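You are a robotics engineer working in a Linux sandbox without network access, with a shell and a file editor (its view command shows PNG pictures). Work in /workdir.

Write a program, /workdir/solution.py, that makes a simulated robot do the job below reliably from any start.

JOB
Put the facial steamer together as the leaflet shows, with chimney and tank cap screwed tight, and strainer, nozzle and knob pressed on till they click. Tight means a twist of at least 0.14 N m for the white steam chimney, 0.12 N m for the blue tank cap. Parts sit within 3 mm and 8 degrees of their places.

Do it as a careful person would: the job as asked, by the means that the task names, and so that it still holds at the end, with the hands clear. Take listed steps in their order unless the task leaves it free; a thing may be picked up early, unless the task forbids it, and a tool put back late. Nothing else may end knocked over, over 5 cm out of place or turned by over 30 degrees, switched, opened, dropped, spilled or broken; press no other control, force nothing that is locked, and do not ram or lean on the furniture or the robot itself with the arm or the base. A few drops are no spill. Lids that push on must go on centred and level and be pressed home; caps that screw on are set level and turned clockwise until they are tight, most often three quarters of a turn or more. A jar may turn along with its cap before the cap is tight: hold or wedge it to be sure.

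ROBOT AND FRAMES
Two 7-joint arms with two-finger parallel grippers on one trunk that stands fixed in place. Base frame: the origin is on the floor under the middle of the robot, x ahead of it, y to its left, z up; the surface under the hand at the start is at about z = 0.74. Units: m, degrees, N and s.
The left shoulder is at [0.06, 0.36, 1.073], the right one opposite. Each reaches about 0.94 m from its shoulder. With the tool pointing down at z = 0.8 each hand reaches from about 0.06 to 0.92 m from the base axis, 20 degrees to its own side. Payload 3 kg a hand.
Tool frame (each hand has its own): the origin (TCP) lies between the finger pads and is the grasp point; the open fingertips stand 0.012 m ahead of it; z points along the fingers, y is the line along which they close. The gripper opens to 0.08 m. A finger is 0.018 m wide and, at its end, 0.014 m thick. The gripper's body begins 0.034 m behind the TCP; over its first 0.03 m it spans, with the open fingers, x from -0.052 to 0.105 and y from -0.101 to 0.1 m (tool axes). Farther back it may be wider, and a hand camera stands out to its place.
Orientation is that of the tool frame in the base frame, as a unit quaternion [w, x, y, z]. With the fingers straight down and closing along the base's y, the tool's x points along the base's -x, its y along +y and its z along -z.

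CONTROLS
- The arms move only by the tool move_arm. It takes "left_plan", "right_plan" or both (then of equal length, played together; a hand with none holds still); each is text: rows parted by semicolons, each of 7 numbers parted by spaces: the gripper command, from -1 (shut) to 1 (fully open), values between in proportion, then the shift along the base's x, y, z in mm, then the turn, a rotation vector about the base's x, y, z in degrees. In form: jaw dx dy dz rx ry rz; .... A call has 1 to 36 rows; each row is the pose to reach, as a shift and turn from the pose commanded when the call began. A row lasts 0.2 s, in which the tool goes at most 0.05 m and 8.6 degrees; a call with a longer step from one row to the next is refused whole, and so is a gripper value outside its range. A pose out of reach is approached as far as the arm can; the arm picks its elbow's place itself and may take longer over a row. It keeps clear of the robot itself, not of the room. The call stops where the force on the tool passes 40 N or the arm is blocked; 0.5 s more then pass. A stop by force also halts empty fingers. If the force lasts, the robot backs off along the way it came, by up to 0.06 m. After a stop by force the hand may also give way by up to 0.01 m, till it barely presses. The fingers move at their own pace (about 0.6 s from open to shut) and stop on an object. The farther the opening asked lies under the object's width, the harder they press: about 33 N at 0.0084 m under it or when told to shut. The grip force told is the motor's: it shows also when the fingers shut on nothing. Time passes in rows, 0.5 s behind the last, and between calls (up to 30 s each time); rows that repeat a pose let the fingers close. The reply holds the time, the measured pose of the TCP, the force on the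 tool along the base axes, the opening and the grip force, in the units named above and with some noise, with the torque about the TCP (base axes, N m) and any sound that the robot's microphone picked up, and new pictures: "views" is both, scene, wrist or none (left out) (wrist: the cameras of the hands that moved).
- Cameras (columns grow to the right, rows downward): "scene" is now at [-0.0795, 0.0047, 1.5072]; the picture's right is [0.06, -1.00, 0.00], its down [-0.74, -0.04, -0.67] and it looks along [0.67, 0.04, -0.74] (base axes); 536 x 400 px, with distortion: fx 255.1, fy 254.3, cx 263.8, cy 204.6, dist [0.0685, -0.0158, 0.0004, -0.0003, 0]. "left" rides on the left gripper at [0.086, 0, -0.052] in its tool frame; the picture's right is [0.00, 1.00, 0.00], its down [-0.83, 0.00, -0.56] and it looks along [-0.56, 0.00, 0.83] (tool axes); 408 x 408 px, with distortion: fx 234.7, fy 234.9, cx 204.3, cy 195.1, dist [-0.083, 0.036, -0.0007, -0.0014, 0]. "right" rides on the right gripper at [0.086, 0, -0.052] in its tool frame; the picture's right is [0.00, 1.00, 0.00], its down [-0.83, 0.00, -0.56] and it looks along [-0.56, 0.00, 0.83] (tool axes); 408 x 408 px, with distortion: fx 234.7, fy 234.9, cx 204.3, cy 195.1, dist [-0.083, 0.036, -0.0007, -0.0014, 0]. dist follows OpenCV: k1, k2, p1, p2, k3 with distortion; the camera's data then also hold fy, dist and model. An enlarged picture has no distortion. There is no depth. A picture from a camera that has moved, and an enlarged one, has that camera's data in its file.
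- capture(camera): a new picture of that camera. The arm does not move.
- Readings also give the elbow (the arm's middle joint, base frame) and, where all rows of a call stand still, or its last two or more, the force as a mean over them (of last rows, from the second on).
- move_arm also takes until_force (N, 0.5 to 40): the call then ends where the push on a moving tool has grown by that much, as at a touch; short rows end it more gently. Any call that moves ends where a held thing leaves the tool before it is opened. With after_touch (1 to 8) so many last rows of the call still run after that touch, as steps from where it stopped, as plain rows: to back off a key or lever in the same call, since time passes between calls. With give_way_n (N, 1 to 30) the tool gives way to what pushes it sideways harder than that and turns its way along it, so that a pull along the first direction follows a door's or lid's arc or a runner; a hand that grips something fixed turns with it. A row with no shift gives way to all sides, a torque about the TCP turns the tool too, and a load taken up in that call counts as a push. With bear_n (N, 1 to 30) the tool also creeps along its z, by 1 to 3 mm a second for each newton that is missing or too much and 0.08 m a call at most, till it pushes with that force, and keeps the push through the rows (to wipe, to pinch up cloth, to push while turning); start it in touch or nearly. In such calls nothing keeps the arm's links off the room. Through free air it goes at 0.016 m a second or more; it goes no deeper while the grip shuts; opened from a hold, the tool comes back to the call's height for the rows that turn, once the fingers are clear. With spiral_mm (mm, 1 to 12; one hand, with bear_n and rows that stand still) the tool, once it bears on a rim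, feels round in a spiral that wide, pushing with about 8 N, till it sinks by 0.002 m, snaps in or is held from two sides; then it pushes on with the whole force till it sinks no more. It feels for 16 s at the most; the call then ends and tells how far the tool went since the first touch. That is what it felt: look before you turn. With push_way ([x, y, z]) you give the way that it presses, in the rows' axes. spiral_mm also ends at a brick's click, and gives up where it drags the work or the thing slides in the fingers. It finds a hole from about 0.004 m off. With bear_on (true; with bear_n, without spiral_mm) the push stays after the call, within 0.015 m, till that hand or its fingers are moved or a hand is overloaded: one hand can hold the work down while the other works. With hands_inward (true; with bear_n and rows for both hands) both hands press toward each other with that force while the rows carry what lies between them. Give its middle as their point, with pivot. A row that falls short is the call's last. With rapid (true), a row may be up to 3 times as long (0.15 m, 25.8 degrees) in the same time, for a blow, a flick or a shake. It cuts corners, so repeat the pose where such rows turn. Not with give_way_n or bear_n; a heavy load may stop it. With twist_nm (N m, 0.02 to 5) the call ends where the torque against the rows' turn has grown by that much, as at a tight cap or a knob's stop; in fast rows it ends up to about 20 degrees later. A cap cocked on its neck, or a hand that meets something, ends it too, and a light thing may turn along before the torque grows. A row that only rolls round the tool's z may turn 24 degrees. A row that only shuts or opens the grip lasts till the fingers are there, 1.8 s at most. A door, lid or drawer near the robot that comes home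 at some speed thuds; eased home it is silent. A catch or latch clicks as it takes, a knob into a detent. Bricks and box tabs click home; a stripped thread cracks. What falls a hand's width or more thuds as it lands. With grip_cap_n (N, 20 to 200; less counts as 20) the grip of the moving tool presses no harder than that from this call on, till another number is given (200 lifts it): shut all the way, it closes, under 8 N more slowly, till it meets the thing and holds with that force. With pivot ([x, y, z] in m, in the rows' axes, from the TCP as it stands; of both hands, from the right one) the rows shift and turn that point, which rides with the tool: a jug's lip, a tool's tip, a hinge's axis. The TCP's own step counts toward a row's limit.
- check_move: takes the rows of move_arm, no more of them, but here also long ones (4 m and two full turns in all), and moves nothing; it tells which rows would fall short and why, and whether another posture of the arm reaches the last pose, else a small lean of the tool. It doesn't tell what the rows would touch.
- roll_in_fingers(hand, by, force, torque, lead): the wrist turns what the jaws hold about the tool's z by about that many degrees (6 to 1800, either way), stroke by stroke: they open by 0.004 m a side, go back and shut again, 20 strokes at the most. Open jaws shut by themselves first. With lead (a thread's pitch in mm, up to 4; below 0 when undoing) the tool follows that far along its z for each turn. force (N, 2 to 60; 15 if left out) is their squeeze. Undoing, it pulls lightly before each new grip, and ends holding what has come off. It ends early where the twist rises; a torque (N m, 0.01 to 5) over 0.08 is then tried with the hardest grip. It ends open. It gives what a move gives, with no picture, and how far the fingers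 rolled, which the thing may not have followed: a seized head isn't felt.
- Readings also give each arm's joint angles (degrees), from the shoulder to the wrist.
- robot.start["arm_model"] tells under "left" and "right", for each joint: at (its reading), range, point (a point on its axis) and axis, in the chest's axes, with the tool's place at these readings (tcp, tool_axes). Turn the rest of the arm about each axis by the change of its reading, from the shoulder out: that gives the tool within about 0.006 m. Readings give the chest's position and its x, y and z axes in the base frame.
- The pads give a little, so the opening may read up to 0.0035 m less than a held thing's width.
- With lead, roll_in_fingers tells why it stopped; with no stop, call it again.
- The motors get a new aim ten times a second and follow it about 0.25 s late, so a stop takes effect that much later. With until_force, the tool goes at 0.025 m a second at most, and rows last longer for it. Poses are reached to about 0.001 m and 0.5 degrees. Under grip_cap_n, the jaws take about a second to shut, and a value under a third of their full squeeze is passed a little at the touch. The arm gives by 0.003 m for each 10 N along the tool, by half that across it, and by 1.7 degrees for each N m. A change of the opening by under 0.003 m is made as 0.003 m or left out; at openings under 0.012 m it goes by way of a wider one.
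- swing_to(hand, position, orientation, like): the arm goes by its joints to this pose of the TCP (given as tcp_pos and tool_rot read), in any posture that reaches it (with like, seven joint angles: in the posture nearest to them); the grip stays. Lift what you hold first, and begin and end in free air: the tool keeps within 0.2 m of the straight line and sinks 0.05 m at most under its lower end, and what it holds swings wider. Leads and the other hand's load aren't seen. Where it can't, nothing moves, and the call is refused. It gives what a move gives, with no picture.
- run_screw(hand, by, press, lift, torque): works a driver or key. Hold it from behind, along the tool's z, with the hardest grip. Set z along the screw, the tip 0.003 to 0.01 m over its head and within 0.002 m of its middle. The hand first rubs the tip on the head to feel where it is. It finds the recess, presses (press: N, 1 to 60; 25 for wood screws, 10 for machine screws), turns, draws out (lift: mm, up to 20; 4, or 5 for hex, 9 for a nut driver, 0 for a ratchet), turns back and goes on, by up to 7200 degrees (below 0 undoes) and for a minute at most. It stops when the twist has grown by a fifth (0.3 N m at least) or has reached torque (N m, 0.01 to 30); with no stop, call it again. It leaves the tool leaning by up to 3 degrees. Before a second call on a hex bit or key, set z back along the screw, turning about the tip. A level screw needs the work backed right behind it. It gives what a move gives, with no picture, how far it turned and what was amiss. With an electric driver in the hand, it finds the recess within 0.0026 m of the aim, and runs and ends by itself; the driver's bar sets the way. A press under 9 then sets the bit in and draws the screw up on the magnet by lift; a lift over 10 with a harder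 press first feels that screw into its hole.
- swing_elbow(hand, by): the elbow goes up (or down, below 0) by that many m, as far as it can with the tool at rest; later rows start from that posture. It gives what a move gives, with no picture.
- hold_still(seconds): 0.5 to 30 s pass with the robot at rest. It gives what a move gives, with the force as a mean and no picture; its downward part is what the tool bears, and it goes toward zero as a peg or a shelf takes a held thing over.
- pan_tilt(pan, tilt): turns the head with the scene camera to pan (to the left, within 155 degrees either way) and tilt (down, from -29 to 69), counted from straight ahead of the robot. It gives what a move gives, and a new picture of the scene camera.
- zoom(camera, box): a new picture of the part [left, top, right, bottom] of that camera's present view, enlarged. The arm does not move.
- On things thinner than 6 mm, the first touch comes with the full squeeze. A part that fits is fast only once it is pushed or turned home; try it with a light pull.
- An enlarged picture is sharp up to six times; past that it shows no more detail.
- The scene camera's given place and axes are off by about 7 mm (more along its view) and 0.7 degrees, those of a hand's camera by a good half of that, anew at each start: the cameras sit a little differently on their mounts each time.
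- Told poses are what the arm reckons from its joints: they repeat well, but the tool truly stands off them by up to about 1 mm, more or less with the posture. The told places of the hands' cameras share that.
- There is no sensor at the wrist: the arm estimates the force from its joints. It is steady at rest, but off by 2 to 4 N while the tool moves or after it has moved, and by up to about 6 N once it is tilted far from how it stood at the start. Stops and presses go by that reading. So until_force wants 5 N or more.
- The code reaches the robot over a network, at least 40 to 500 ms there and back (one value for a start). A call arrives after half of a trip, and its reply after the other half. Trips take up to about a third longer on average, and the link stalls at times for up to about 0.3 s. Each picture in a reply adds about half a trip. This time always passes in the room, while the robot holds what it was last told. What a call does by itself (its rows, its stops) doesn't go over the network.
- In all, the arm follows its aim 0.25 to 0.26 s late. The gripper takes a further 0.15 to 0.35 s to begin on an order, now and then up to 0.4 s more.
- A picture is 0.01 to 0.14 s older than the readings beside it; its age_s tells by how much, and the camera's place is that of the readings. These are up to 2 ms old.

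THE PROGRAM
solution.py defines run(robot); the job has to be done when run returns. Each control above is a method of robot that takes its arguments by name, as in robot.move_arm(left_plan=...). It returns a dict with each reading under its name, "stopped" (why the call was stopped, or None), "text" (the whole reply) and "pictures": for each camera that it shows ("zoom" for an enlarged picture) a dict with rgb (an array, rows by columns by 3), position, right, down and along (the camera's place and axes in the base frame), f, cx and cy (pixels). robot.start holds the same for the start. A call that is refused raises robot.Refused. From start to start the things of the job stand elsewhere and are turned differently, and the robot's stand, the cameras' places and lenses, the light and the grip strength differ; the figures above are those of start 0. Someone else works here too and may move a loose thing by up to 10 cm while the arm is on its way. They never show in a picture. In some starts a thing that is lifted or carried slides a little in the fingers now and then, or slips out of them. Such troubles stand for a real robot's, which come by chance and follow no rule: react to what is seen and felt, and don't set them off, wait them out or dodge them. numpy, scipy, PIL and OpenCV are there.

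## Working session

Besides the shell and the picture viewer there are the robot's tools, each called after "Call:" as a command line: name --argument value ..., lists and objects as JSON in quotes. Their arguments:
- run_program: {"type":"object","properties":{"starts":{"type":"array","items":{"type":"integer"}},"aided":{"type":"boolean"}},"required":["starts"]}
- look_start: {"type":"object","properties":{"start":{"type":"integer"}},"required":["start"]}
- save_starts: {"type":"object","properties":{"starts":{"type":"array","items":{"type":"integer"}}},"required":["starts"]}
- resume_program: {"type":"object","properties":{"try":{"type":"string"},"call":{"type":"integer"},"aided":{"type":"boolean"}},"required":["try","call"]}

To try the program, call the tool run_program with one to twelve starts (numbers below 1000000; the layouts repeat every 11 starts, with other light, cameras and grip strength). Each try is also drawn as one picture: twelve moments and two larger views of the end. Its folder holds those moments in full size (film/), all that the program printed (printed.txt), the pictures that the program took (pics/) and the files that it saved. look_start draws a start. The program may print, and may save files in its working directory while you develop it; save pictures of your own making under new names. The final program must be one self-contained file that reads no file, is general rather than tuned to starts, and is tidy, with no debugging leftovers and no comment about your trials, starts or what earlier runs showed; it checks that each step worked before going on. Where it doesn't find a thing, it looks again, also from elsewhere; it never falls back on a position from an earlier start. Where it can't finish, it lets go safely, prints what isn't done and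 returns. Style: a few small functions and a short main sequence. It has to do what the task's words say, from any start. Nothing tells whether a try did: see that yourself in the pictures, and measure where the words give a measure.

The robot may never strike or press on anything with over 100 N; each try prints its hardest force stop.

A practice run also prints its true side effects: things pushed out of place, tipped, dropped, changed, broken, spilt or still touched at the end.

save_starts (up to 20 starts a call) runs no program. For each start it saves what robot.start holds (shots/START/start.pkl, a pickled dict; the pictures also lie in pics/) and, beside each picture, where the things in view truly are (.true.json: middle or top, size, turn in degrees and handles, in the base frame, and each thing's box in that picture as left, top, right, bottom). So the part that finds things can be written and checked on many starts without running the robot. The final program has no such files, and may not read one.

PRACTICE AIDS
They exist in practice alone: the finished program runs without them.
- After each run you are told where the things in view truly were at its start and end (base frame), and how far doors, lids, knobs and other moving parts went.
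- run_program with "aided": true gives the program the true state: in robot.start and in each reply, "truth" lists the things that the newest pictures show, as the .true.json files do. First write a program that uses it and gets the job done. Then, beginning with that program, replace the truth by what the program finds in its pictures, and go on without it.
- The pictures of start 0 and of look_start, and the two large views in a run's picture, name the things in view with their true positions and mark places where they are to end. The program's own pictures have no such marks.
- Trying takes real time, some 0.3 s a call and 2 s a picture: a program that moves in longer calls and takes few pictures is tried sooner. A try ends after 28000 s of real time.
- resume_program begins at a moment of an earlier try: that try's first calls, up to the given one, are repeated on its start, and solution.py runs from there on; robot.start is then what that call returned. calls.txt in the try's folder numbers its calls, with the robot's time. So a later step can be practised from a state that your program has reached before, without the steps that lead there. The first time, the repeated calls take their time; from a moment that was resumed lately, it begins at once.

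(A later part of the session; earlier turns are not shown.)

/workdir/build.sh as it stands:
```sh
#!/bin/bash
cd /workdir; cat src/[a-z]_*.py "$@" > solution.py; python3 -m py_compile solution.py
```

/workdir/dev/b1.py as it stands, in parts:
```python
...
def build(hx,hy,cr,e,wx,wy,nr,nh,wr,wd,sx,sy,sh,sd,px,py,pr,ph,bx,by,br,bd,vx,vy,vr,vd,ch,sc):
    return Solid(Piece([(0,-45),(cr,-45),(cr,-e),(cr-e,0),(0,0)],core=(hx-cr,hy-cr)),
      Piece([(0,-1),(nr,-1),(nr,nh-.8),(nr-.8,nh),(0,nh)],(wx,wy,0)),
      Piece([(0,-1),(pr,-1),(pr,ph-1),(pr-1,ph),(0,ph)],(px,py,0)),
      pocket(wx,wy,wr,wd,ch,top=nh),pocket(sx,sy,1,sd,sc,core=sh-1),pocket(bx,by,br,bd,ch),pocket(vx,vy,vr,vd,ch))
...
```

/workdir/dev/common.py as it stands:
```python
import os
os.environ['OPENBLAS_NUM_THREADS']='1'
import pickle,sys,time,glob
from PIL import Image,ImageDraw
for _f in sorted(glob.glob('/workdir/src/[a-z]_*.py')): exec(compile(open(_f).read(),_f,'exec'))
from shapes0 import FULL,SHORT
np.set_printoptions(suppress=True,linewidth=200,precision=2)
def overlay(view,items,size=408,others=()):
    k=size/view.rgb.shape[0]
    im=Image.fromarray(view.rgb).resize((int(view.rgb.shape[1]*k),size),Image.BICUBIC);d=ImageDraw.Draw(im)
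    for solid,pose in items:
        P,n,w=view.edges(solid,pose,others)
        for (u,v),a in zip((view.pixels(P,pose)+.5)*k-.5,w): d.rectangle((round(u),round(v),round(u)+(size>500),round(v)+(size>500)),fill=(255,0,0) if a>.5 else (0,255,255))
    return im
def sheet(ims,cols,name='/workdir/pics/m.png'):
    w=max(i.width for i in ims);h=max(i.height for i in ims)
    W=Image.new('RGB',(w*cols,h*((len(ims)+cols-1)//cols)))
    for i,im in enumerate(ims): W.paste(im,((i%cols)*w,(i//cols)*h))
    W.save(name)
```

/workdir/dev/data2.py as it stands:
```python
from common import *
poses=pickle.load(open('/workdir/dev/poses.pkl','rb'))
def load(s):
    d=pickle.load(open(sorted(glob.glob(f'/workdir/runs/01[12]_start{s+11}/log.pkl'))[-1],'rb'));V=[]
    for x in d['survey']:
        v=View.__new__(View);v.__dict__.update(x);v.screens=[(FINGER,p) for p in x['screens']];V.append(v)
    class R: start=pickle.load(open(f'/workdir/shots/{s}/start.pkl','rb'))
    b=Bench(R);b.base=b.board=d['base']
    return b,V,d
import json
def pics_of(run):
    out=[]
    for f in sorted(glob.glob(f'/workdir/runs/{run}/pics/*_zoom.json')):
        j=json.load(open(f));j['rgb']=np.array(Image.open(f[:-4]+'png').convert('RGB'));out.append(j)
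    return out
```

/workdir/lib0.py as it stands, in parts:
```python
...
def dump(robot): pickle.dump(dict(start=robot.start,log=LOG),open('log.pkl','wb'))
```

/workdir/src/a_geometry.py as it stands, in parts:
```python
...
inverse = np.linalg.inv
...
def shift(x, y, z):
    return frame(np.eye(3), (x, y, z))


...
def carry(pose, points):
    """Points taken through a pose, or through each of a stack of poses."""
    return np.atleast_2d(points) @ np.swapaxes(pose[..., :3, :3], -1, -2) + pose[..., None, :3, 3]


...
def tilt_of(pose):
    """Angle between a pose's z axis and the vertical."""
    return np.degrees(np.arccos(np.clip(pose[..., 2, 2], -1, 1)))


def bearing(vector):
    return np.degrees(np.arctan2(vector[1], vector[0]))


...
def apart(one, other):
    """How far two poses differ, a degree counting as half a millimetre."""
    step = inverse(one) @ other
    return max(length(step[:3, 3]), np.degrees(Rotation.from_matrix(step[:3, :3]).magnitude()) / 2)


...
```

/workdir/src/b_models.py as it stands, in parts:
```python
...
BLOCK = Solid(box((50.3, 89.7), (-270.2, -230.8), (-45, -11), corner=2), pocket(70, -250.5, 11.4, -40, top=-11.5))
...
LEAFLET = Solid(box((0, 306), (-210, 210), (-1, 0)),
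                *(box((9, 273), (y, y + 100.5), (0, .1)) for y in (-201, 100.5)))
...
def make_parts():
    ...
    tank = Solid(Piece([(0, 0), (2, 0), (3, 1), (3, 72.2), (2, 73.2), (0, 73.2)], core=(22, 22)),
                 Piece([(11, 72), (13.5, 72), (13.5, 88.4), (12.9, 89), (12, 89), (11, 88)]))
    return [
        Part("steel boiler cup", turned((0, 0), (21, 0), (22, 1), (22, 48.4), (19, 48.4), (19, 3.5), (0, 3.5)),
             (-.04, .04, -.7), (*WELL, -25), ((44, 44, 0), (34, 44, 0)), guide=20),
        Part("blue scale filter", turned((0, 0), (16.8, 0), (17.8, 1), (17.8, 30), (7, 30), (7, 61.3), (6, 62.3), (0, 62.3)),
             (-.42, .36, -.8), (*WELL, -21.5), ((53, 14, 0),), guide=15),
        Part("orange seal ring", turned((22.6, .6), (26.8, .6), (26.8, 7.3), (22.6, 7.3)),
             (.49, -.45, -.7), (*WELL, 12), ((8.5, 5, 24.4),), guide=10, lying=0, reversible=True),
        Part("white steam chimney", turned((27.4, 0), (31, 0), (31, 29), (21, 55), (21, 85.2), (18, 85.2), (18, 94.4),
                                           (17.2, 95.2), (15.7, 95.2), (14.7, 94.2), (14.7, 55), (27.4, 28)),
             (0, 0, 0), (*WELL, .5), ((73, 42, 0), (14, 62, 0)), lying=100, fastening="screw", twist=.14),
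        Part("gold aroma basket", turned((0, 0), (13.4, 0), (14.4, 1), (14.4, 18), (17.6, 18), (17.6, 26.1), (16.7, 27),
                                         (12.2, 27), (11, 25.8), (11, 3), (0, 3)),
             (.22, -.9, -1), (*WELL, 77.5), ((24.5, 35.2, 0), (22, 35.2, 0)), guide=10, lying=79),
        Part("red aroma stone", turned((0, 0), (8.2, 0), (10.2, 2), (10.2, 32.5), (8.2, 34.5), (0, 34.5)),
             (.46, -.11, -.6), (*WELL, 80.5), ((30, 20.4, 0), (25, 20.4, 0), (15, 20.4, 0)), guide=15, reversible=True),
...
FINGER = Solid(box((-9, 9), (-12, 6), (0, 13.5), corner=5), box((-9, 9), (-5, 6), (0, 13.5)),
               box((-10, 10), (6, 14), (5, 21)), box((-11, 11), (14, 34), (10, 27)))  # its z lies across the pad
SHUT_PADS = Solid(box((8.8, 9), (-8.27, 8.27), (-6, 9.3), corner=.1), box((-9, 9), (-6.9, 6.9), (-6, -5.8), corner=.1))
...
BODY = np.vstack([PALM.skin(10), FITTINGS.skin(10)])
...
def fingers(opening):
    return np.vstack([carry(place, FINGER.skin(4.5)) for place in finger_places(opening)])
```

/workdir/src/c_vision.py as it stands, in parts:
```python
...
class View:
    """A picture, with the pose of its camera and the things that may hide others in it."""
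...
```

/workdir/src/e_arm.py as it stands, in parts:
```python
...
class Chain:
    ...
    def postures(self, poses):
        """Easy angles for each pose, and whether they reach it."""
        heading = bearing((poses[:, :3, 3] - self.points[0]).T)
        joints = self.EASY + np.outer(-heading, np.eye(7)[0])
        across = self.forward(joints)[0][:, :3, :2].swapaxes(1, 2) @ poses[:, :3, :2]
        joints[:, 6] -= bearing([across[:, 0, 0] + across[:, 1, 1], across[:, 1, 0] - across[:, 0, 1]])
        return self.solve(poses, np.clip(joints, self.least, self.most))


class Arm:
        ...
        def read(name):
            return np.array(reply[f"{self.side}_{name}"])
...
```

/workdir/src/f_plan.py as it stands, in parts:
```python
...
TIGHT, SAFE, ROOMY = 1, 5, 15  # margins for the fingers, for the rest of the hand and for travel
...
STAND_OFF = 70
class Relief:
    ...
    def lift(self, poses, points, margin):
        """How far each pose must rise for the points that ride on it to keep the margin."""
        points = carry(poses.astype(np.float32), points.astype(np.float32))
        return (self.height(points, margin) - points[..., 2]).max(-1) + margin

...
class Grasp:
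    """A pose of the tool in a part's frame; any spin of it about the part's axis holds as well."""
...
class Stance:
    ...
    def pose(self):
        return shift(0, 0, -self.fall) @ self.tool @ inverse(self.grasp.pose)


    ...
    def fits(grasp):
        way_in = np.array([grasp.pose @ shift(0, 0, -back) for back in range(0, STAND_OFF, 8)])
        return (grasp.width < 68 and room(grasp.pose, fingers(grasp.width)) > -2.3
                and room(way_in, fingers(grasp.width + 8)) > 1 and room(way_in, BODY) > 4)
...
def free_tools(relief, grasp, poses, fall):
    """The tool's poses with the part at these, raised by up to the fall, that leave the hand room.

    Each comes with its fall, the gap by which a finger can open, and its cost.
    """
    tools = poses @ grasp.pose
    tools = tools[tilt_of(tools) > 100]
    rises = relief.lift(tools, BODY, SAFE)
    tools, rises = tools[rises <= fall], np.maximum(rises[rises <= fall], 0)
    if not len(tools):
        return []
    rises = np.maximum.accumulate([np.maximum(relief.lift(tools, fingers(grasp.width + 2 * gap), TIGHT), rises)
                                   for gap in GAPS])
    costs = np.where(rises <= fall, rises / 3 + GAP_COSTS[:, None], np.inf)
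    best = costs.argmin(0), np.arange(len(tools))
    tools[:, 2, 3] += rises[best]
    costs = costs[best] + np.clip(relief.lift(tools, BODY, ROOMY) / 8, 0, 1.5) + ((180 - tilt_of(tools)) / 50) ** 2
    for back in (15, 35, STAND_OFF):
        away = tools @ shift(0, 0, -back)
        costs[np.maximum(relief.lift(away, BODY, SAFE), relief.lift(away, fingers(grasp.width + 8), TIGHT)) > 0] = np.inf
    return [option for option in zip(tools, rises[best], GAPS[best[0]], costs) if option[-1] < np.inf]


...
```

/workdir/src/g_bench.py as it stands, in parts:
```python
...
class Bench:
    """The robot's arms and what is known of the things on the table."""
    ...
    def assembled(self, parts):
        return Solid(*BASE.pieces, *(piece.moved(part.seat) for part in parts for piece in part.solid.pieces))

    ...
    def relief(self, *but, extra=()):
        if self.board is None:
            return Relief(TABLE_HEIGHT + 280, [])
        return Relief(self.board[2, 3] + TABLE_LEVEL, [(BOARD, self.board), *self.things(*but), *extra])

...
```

```bash
cd /workdir && grep -n "ring" dev/exp1.py | cut -c1-260; sed -n 8,45p dev/exp1.py | cut -c1-200; grep -n "^ring" runs/008_start0/out.txt | cut -c1-200
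python3 - <<'EOF'
def sub(f,a,b):
    s=open(f).read();assert s.count(a)==1,(f,a,s.count(a));open(f,'w').write(s.replace(a,b))
f='src/e_arm.py'
sub(f,"np.outer(-heading, np.eye(7)[0])","np.outer(heading * self.axes[0, 2], np.eye(7)[0])")
sub(f,"joints[:, 6] -= bearing([across[:, 0, 0] + across[:, 1, 1], across[:, 1, 0] - across[:, 0, 1]])",
"roll = bearing([across[:, 0, 0] + across[:, 1, 1], across[:, 1, 0] - across[:, 0, 1]])\n        joints[:, 6] += roll * (self.axes[6] @ self.tool[:3, 2])")
f='src/f_plan.py'
sub(f,'''    for back in (15, 35, STAND_OFF):
        away = tools @ shift(0, 0, -back)
        costs[np.maximum(relief.lift(away, BODY, SAFE), relief.lift(away, fingers(grasp.width + 8), TIGHT)) > 0] = np.inf
''','''    for back in (15, 35, STAND_OFF):
        away = tools @ shift(0, 0, -back)
        costs[relief.lift(away, BODY, SAFE) > 0] = np.inf
        costs[(relief.lift(away, fingers(grasp.width + 8), TIGHT) > 0) & (best[0] > 0)] = np.inf
''')
EOF
```

```text
4:FULL=dict(boiler='steel boiler cup',filter='blue scale filter',ring='orange seal ring',chimney='white steam chimney',basket='gold aroma basket',stone='red aroma stone',nozzle='pink steam nozzle',tank='blue water tank',strainer='grey tank strainer',cap='blue 
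51:        pick(L,'ring',16,20,off=(0,24.7,0));put(L,'ring',WELL,21+12+1,off=(0,24.7,0),above=30)
52:        L.grip(8);say(L,'ring open');snap(L,b+(*WELL,20),90,'ring open');leave(L,'ring',8)
53:        L.grip(47);put(L,'ringpress',WELL,20+12,above=20);leave(L,'ringpress',47)
def snap(A,p,span,tag):
    v=A.look(np.array(p,float),span);LOG.append(dict(tag=tag,side=A.side,rgb=v.rgb,told=v.told,f=v.focal,c=v.centre,tool=A.measured,width=A.width))
    pickle.dump(LOG,open('log.pkl','wb'))
def at(p,yaw=0): return shift(*p)@turn(z=yaw)@DOWN
def up(A,z=1020): P=A.pose.copy();P[2,3]=z;return P
def run(robot):
    sys.stdout=open('out.txt','w');np.set_printoptions(suppress=True)
    L,R=Arm(robot,'left'),Arm(robot,'right')
    T={t['name']:t for t in robot.start['truth']}
    b=np.array(T['steamer base']['centre'])*1000;b[2]=793
    def locate(A,name,yaw=0):
        c=np.array(T[FULL[name]]['centre'])*1000
        A.move(up(A),at((c[0],c[1],1020),yaw),at((c[0],c[1],900),yaw))
        for t in robot.capture(camera=A.side)['truth']: T[t['name']]=t
        t=T[FULL[name]];c=np.array(t['centre'])*1000;c[2]=t['foot_top_z'][0]*1000
        return c,t
    def pick(A,name,h,w,yaw=0,off=(0,0,0)):
        for k in range(3):
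            c,t=locate(A,name,yaw)
            if name=='tank': yaw=(t['yaw']+45)%90-45
            A.grip(w);A.move(at(c+off+(0,0,h+30),yaw));A.move(at(c+off+(0,0,h),yaw),pace=10,until_force=10)
            A.grip(0);say(A,name+' grip')
            A.move(up(A,c[2]+h+30),pace=10);A.move(up(A))
            if A.width>1: break
        snap(A,A.measured[:3,3]-(0,0,h/2),90,name+' held');return c
    def put(A,name,xy,z,yaw=0,above=35,force=8,off=(0,0,0)):
        p=b+(*xy,z)+off
        A.move(at((p[0],p[1],1020),yaw),at(p+(0,0,above),yaw),rest=2);say(A,name+' hover');snap(A,p-(0,0,10),110,name+' hover')
        A.move(at(p-(0,0,2),yaw),pace=4,until_force=force);say(A,name+' down')
        if A.measured[2,3]>p[2]+3:
            A.play([A.pose]*3,bear_n=10,spiral_mm=4);say(A,name+' spiral')
        snap(A,p-(0,0,10),100,name+' down')
    def leave(A,name,w):
        p=A.measured[:3,3].copy();A.grip(w);A.move(up(A,p[2]+40),pace=20,rest=2);snap(A,p-(0,0,10),110,name+' left');A.move(up(A))
    def touch(A,p,tag):
        A.grip(0);A.move(at((p[0],p[1],1020)),at(p+np.array([0,0,22])),rest=2);A.move(at(p+np.array([0,0,6])),pace=2,until_force=6);say(A,tag)
        A.control if 0 else None
        A.note(robot.hold_still(seconds=1));say(A,tag+' still');A.move(up(A))
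12:ring grip        [517.4  53.6 760. ] cmd [1.6 0.1 4. ] F [ 1.5 -2.9 -0.7] T [0.25 0.23 0.04] w 4.8 g 33 | None | 
13:ring hover       [651.4  81.6 853.2] cmd [1.6 0.1 3.8] F [ 2.2 -2.5 -0.5] T [0.22 0.34 0.01] w 4.8 g 32 | None | 
14:ring down        [652.   82.1 829. ] cmd [0. 0. 0.] F [-0.1 -1.4 -0.1] T [0.09 0.06 0.  ] w 4.8 g 33 | stopped in row 9 (left hand): the force on the tool changed by as much as was asked; the comma
15:ring open        [651.   82.1 829.2] cmd [ 1.   0.  -0.2] F [ 1.8 -1.6 -1.6] T [0.11 0.25 0.06] w 7.6 g 0 | None | 
16:ringpress hover  [652.   56.8 845. ] cmd [1.  0.2 0. ] F [ 3.  -3.7 -2.3] T [0.35 0.38 0.01] w 46.8 g 0 | None | 
17:ringpress down   [652.4  57.  825. ] cmd [0. 0. 0.] F [ 1.3 -5.4  0.9] T [0.44 0.14 0.12] w 46.8 g 0 | stopped in row 7 (left hand): the force on the tool changed by as much as was asked; the comma
```

```bash
cd /workdir && sed -i 's/((8.5, 5, 24.4),), guide=10/((7, 5, 24.4),), guide=12/' src/b_models.py && cd dev && (python3 tp.py 0 2 4 6 8 10 > a.txt 2>&1 &  python3 tp.py 1 3 5 7 9 > b.txt 2>&1; wait); cat a.txt b.txt
```

```text
{'boiler': 82, 'filter': 44, 'ring': 18, 'chimney': 54, 'basket': 104, 'stone': 154, 'nozzle': 44, 'tank': 36, 'strainer': 104, 'cap': 54, 'knob': 104, 'cup': 52, 'vial': 44, 'hood': 32}
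0 38s hemmed 
    boiler r l0/51 t0 g12 c0.8>t0 g12 c0.7 f0
    filter l l0/60 t0 g12 c0.5>t0 g12 c0.6 f0
    ring l l0/14 t1 g12 c0.6>t0 g-2 c7.0 f10
    chimney l l0/76 t0 g12 c0.6>t0 g12 c0.6 f0
    stroke left 120
    basket r l-36/30 t43 g12 c1.4>t36 g12 c1.7 f2
    stone l l0/37 t0 g12 c0.5>t0 g12 c0.5 f0
    nozzle l l0/28 t0 g12 c0.5>t0 g12 c0.5 f0
    tank r l0/66 t0 g12 c0.7>t0 g12 c0.6 f0
    strainer r l-36/38 t48 g12 c2.0>t36 g12 c1.1 f0
    cap r l0/21 t1 g12 c0.5>t0 g12 c0.6 f0
    stroke right 90
    knob l l-24/15 t3 g12 c0.7>t24 g12 c0.8 f0
    cup r l0/34 t19 g12 c0.7>t0 g8 c2.4 f0
    vial r l-24/52 t24 g12 c0.8>t24 g12 c2.3 f0
    hood l l0/78 t0 g12 c0.6>t0 g12 c0.5 f0
2 43s hemmed knob
    knob l l0/16 t1 g12 c1.9>t0 g12 c0.6 spot[ 370. -135.]/0
    ring l l0/14 t0 g12 c0.6>t0 g-2 c7.0 f10
    chimney l l-72/75 t20 g12 c2.2>t72 g12 c4.4 f0
    hood l l108/9 t42 g12 c1.7>t40 g12 c1.2 spot[432.  27.]/68
4 43s hemmed 
    ring l l0/14 t11 g12 c0.6>t0 g-2 c7.1 f10
    cup l l-84/31 t3 g12 c0.6>t6 g12 c0.6 spot[504.  14.]/90
6 54s hemmed cap
    cap r l0/25 t1 g12 c2.4>t0 g12 c0.6 spot[420. 125.]/0
    ring l l0/14 t0 g12 c0.6>t0 g-2 c7.1 f10
    chimney l l96/72 t19 g12 c0.9>t4 g12 c0.5 spot[453. -33.]/100
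8 40s hemmed 
    ring l l0/14 t12 g12 c0.6>t0 g-2 c7.1 f10
    chimney l l-96/13 t4 g12 c0.6>t4 g12 c0.5 spot[392.  38.]/100
10 56s hemmed 
    ring l l0/14 t0 g12 c0.6>t0 g-2 c7.0 f10
    strainer r l-84/33 t15 g4 c3.5>t0 g12 c0.5 spot[457. -12.]/84
    hood l l108/9 t40 g12 c2.0>t40 g12 c1.2 spot[432.  27.]/68
1 39s hemmed 
    ring r l0/14 t14 g12 c1.4>t0 g-2 c7.1 f10
    chimney l l-84/73 t22 g12 c1.4>t16 g12 c0.6 spot[337. -73.]/100
3 45s hemmed 
    ring l l0/14 t1 g12 c0.5>t0 g-2 c7.1 f10
    chimney l l108/11 t17 g12 c1.3>t8 g12 c0.5 spot[482. 165.]/100
5 60s hemmed 
    ring l l0/14 t1 g12 c0.5>t0 g-2 c7.0 f10
    chimney l l-72/73 t32 g12 c2.6>t72 g12 c4.3 f0
    hood l l0/78 t0 g12 c0.6>t0 g12 c0.5 spot[460.  25.]/0
    stone l l36/35 t35 g12 c7.2>t36 g12 c1.8 f2
7 63s hemmed 
    ring r l0/14 t0 g12 c0.6>t0 g-2 c7.0 f10
    chimney l l-84/14 t17 g12 c0.7>t16 g12 c0.6 spot[383.   5.]/100
    tank r l0/66 t0 g12 c0.7>t0 g12 c0.5 spot[435.   0.]/0
    strainer r l-180/17 t8 g12 c0.7>t6 g12 c0.6 spot[450.   3.]/84
9 48s hemmed 
    ring l l0/14 t0 g12 c0.5>t0 g-2 c7.0 f10
    strainer l l-84/29 t1 g12 c4.1>t0 g12 c0.6 spot[512.  12.]/84
```

```bash
cd /workdir && cat > dev/trace.py <<'EOF'


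import sys as _sys, pickle as _pickle, time as _time, json as _json, traceback as _tb, os as _os
_S = dict(n=0, t=0, pics=0, fits=[], views={}, cps={}, bench=None, depth=0)
def _short(part): return part.name.split()[-1] if 'boiler' not in part.name else 'boiler'
def _say(*a): print('%3d %4.0fs' % (_S['n'], _S['t']), *a, flush=True)
def _p(P): return '%s t%.0f' % (P[:3, 3].round(1), tilt_of(P))
class _Spy:
    def __init__(s, robot): s._r = robot; s.start = robot.start; s.Refused = robot.Refused
    def __getattr__(s, n):
        def f(**k):
            _S['n'] += 1
            r = getattr(s._r, n)(**k); _S['t'] = r.get('time_s', _S['t'])
            if n == 'zoom': _S['pics'] += 1; r['pictures']['zoom']['_i'] = _S['pics'] - 1
            side = k.get('hand') or ('left' if 'left_plan' in k else 'right')
            extra = [l for l in r.get('text', '').split('\n') if l.split(':')[0] in ('heard', 'fingers rolled', 'strokes')]
            if n not in ('zoom', 'pan_tilt') and (r.get('stopped') or extra or n != 'move_arm' or 'spiral_mm' in k):
                _say('     ', n, side[0], {a: b for a, b in k.items() if 'plan' not in a and a not in ('hand', 'like', 'orientation')},
                     np.array(r[side + '_tcp_pos']) * 1000, 'F', r[side + '_force'], 'T', r[side + '_wrist_torque'][2], 'w', round(r[side + '_width'] * 1000, 1),
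                     'j7', r[side + '_joint angles'][6], (r.get('stopped') or '').replace('the force on the tool changed by as much as was asked', 'TOUCH').split('; the commanded')[0][-130:], extra)
            return r
        return f
_vi = View.__init__
def _vinit(s, picture, *a, **k): _vi(s, picture, *a, **k); s.index = picture.get('_i')
View.__init__ = _vinit
def _name(solid):
    for p in (_S['bench'].parts if _S['bench'] else []):
        if p.solid is solid: return _short(p)
    if solid is SHUT_PADS: return 'pads'
    if solid is LEAFLET: return 'leaflet'
    if solid is BLOCK: return 'block'
    return 'base%d' % sum(p.state == 'done' for p in _S['bench'].parts)
_settle = settle
def settle(solid, starts, views, spread, blurs, others=(), **k):
    r = _settle(solid, starts, views, spread, blurs, others, **k)
    for v in views: _S['views'].setdefault(v.index, (v.camera, [p for _, p in v.screens], v.white))
    _S['fits'].append(dict(n=_S['n'], by=_sys._getframe(1).f_code.co_name, name=_name(solid), views=[v.index for v in views], starts=list(starts)[:1], pose=r[0], share=r[1],
                           others=[(_name(s), p) for s, p in others]))
    if _S['fits'][-1]['by'] in ('locate_base', 'look_in_hand', 'inspect', 'calibrate'):
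        d = inverse(starts[0]) @ r[0]
        _say('     fit', len(_S['fits']) - 1, _S['fits'][-1]['by'], _name(solid), 'pic', _S['fits'][-1]['views'][-1:], '%.2f' % r[1], 'moved', (carry(r[0], solid.middle) - carry(starts[0], solid.middle))[0].round(1),
             Rotation.from_matrix(r[0][:3, :3] @ starts[0][:3, :3].T).as_rotvec(degrees=True).round(1))
    return r
_examine = examine
def examine(bench, part, start, views, blurs):
    r = _examine(bench, part, start, views, blurs)
    if _sys._getframe(1).f_code.co_name == 'pick': _say('     fit', len(_S['fits']) - 1, 'look', _short(part), 'pic', views[0].index, '%.2f' % r[1], _p(r[0]), 'moved %.1f' % apart(start, r[0]))
    return r
_recognise = recognise
def recognise(bench, part, views, blurs):
    r = _recognise(bench, part, views, blurs)
    _say('   found', _short(part), len(views), '|'.join(' %s t%.0f %.2f ' % (carry(p, part.solid.middle)[0].round(), tilt_of(p), s) for p, s in r[:2]))
    return r
def _desc(st): return '%s lean%.0f z%.0f w%.0f tilt%.0f gap%d fall%.0f cost%.1f' % (st.arm.side[0], np.degrees(np.arctan2(-st.grasp.pose[0, 2], -st.grasp.pose[2, 2])), st.grasp.pose[2, 3], st.grasp.width, 180 - tilt_of(st.tool), st.gap, st.fall, st.cost)
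_pick = pick
def pick(bench, part, stance):
    _say('PICK', _short(part), _p(part.pose), _desc(stance), 'cpu %.0f' % _time.process_time()); _pick(bench, part, stance); _say('     width %.1f' % stance.arm.width, 'held' if stance.arm.load else 'LEFT')
_hover = hover
def hover(bench, arm, mount):
    r = _hover(bench, arm, mount); _say('PUT', _short(arm.load), 'seat' if r[1] else 'spot', _p(r[0].pose), _desc(r[0]), 'tool', r[0].tool[:3, 3].round(1)); return r
_inspect = inspect
def inspect(bench, arm, part):
    r = _inspect(bench, arm, part); _say('SEATED', _short(part), 'height %.1f' % r); return r
def _state(b):
    return dict(base=b.base, board=b.board, leaflet=b.leaflet, surveyed=b.surveyed, parts=[(p.pose, p.state, p.clicked) for p in b.parts],
                arms=[dict({k: v for k, v in a.__dict__.items() if k not in ('robot', 'load', 'grasp', 'chain', 'lens')}, load=a.load and b.parts.index(a.load), loaded=bool(a.load), grasp=a.grasp and (a.grasp.pose, a.grasp.width)) for a in b.arms])
def _dump(): _pickle.dump({k: _S[k] for k in ('fits', 'views', 'cps', 'start')}, open('log.pkl', 'wb'))
_advance = advance
def advance(bench):
    _S['cps'][_S['n']] = _state(bench); _dump()
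    _advance(bench)
_get_bearings = get_bearings
def get_bearings(bench, setbacks):
    if _S.pop('resumed', 0): return
    _say('BEARINGS'); _get_bearings(bench, setbacks)
    _say('   stock', _p(bench.base), 'yaw %.1f' % bearing(bench.base[:, 0]), [(_short(p), p.state if p.pose is not None else 'LOST') for p in bench.parts if p.state not in ('loose', 'done') or p.state != 'done' and p.pose is None], 'cpu %.0f' % _time.process_time())
_binit = Bench.__init__
def _bench_init(b, robot):
    _S['bench'] = b
    if robot.start['time_s'] > 0:
        run_, call = _json.load(open('/workdir/dev/resume.json')); L = _pickle.load(open(f'/workdir/runs/{run_}/log.pkl', 'rb'))
        robot.start = L['start']; _binit(b, robot); st = L['cps'][call]; _S['n'] = call; _S['resumed'] = 1
        b.base, b.board, b.leaflet, b.surveyed = st['base'], st['board'], st['leaflet'], st['surveyed']
        for p, x in zip(b.parts, st['parts']): p.pose, p.state, p.clicked = x
        b.assembly = b.assembled([p for p in b.parts if p.state == 'done'])
        for a, x in zip(b.arms, st['arms']):
            a.__dict__.update(x); a.load = b.parts[x['load']] if x['loaded'] else None; a.grasp = x['grasp'] and Grasp(*x['grasp'])
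    else: _binit(b, robot)
    _S['start'] = robot.start
Bench.__init__ = _bench_init
_run = run
def run(robot):
    old = _sys.stdout; _sys.stdout = open('out.txt', 'w'); np.set_printoptions(suppress=True, precision=1, linewidth=250, legacy='1.25')
    try: _run(_Spy(robot))
    except Exception: _tb.print_exc(file=_sys.stdout)
    _say('END cpu %.0f pics %d' % (_time.process_time(), _S['pics'])); _dump(); _sys.stdout.close(); _sys.stdout = old
    print(*[l for l in open('out.txt') if l.startswith(('Setback', 'Not done', 'The steamer', 'Trace')) or ' END ' in l], sep='')
EOF
./build.sh dev/trace.py && cat > dev/ov.py <<'EOF'
# ov.py RUN fit-index...   overlays of logged fits
from data2 import *
class Log:
    def __init__(s,run):
        s.dir=glob.glob(f'/workdir/runs/{run}*')[0];s.L=pickle.load(open(s.dir+'/log.pkl','rb'));s.files=sorted(glob.glob(s.dir+'/pics/*_zoom.json'));s.fits=s.L['fits']
        class R: start=s.L['start']
        s.b=Bench(R);s.part={(p.name.split()[-1] if 'boiler' not in p.name else 'boiler'):p for p in s.b.parts}
    def view(s,i):
        f=s.files[i];j=json.load(open(f));j['rgb']=np.array(Image.open(f[:-4]+'png').convert('RGB'));v=View(j)
        if i in s.L['views']: v.camera,sc,v.white=s.L['views'][i];v.screens=[(FINGER,p) for p in sc]
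        return v
    def solid(s,n): return s.b.assembled(s.b.parts[:int(n[4:])]) if n[:4]=='base' else {'pads':SHUT_PADS,'leaflet':LEAFLET,'block':BLOCK}.get(n) or s.part[n].solid
    def others(s,f): return [(s.solid(n),p) for n,p in f['others']]
    def bench(s,call):
        b=s.b;st=s.L['cps'][call];b.base,b.board,b.leaflet,b.surveyed=st['base'],st['board'],st['leaflet'],st['surveyed']
        for p,x in zip(b.parts,st['parts']): p.pose,p.state,p.clicked=x
        b.assembly=b.assembled([p for p in b.parts if p.state=='done'])
        for a,x in zip(b.arms,st['arms']): a.__dict__.update(x);a.load=b.parts[x['load']] if x['loaded'] else None;a.grasp=x['grasp'] and Grasp(*x['grasp'])
        return b
if __name__=='__main__':
    ims=[]
    for a in sys.argv[1:]:
        if '_' in a: G=Log(a);continue
        if a[0]=='p': ims.append(Image.fromarray(G.view(int(a[1:])).rgb));continue
        f=G.fits[int(a)]
        for i in f['views'][:3]:
            im=overlay(G.view(i),[(G.solid(f['name']),f['pose'])],408,G.others(f));ImageDraw.Draw(im).text((3,3),'%s %s %s %.2f'%(a,f['by'],f['name'],f['share']),fill=(255,255,0));ims.append(im)
    sheet(ims,min(4,len(ims)))
EOF
```

```text
(no output)
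```

Call:
run_program --starts '[22]'

```text
start 22: the program ran to its end; ended at 1351 s after 533 calls; force stops 0; side effects: none; picture: runs/013_start22/film.png
truly, at the start (base frame, m): steel boiler cup middle [0.403, 0.334, 0.764], turned 167.0 degrees; blue scale filter middle [0.52, 0.454, 0.771], turned -17.0 degrees; orange seal ring middle [0.519, 0.029, 0.752], turned -22.0 degrees; gold aroma basket middle [0.471, 0.16, 0.756], turned -103.0 degrees; red aroma stone middle [0.506, 0.262, 0.765], turned 18.0 degrees; flared face hood middle [0.784, 0.331, 0.789], turned -170.0 degrees; blue water tank middle [0.751, -0.131, 0.792], turned 0.0 degrees; yellow measuring cup middle [0.635, -0.396, 0.764], turned 11.0 degrees; rose oil vial middle [0.624, -0.135, 0.776], turned -61.0 degrees; white steam chimney middle [0.747, 0.2, 0.795], turned -90.0 degrees; pink steam nozzle middle [0.569, 0.272, 0.766], turned -157.0 degrees; grey tank strainer middle [0.512, -0.316, 0.761], turned 157.0 degrees; blue tank cap middle [0.595, -0.266, 0.761], turned -115.0 degrees; black steam knob middle [0.485, -0.133, 0.754], turned 170.0 degrees; steamer base middle [0.637, 0.01, 0.776], turned -90.0 degrees; steamer board middle [0.647, 0.01, 0.761], turned -90.0 degrees
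truly, at the end (base frame, m): blue scale filter middle [0.654, 0.054, 0.803], turned -105.0 degrees; gold aroma basket middle [0.654, 0.056, 0.884], turned 64.0 degrees; red aroma stone middle [0.654, 0.056, 0.891], turned -27.0 degrees; flared face hood middle [0.655, 0.055, 0.93], turned 148.0 degrees; blue water tank middle [0.635, -0.048, 0.817], turned 75.0 degrees; yellow measuring cup middle [0.584, 0.014, 0.801], turned 70.0 degrees; rose oil vial middle [0.604, 0.097, 0.807], turned -92.0 degrees; white steam chimney middle [0.654, 0.056, 0.841], turned 60.0 degrees; pink steam nozzle middle [0.654, 0.056, 0.897], turned 159.0 degrees; blue tank cap middle [0.635, -0.048, 0.862], turned 81.0 degrees; black steam knob middle [0.566, -0.039, 0.802], turned -17.0 degrees
Setback: no grasp reaches the steel boiler cup
Setback: no grasp reaches the steel boiler cup
Setback: no grasp reaches the steel boiler cup
Setback: no grasp reaches the steel boiler cup
Setback: the steamer's base is not where it was
The steamer is assembled.
533 1351s END cpu 291 pics 175
```

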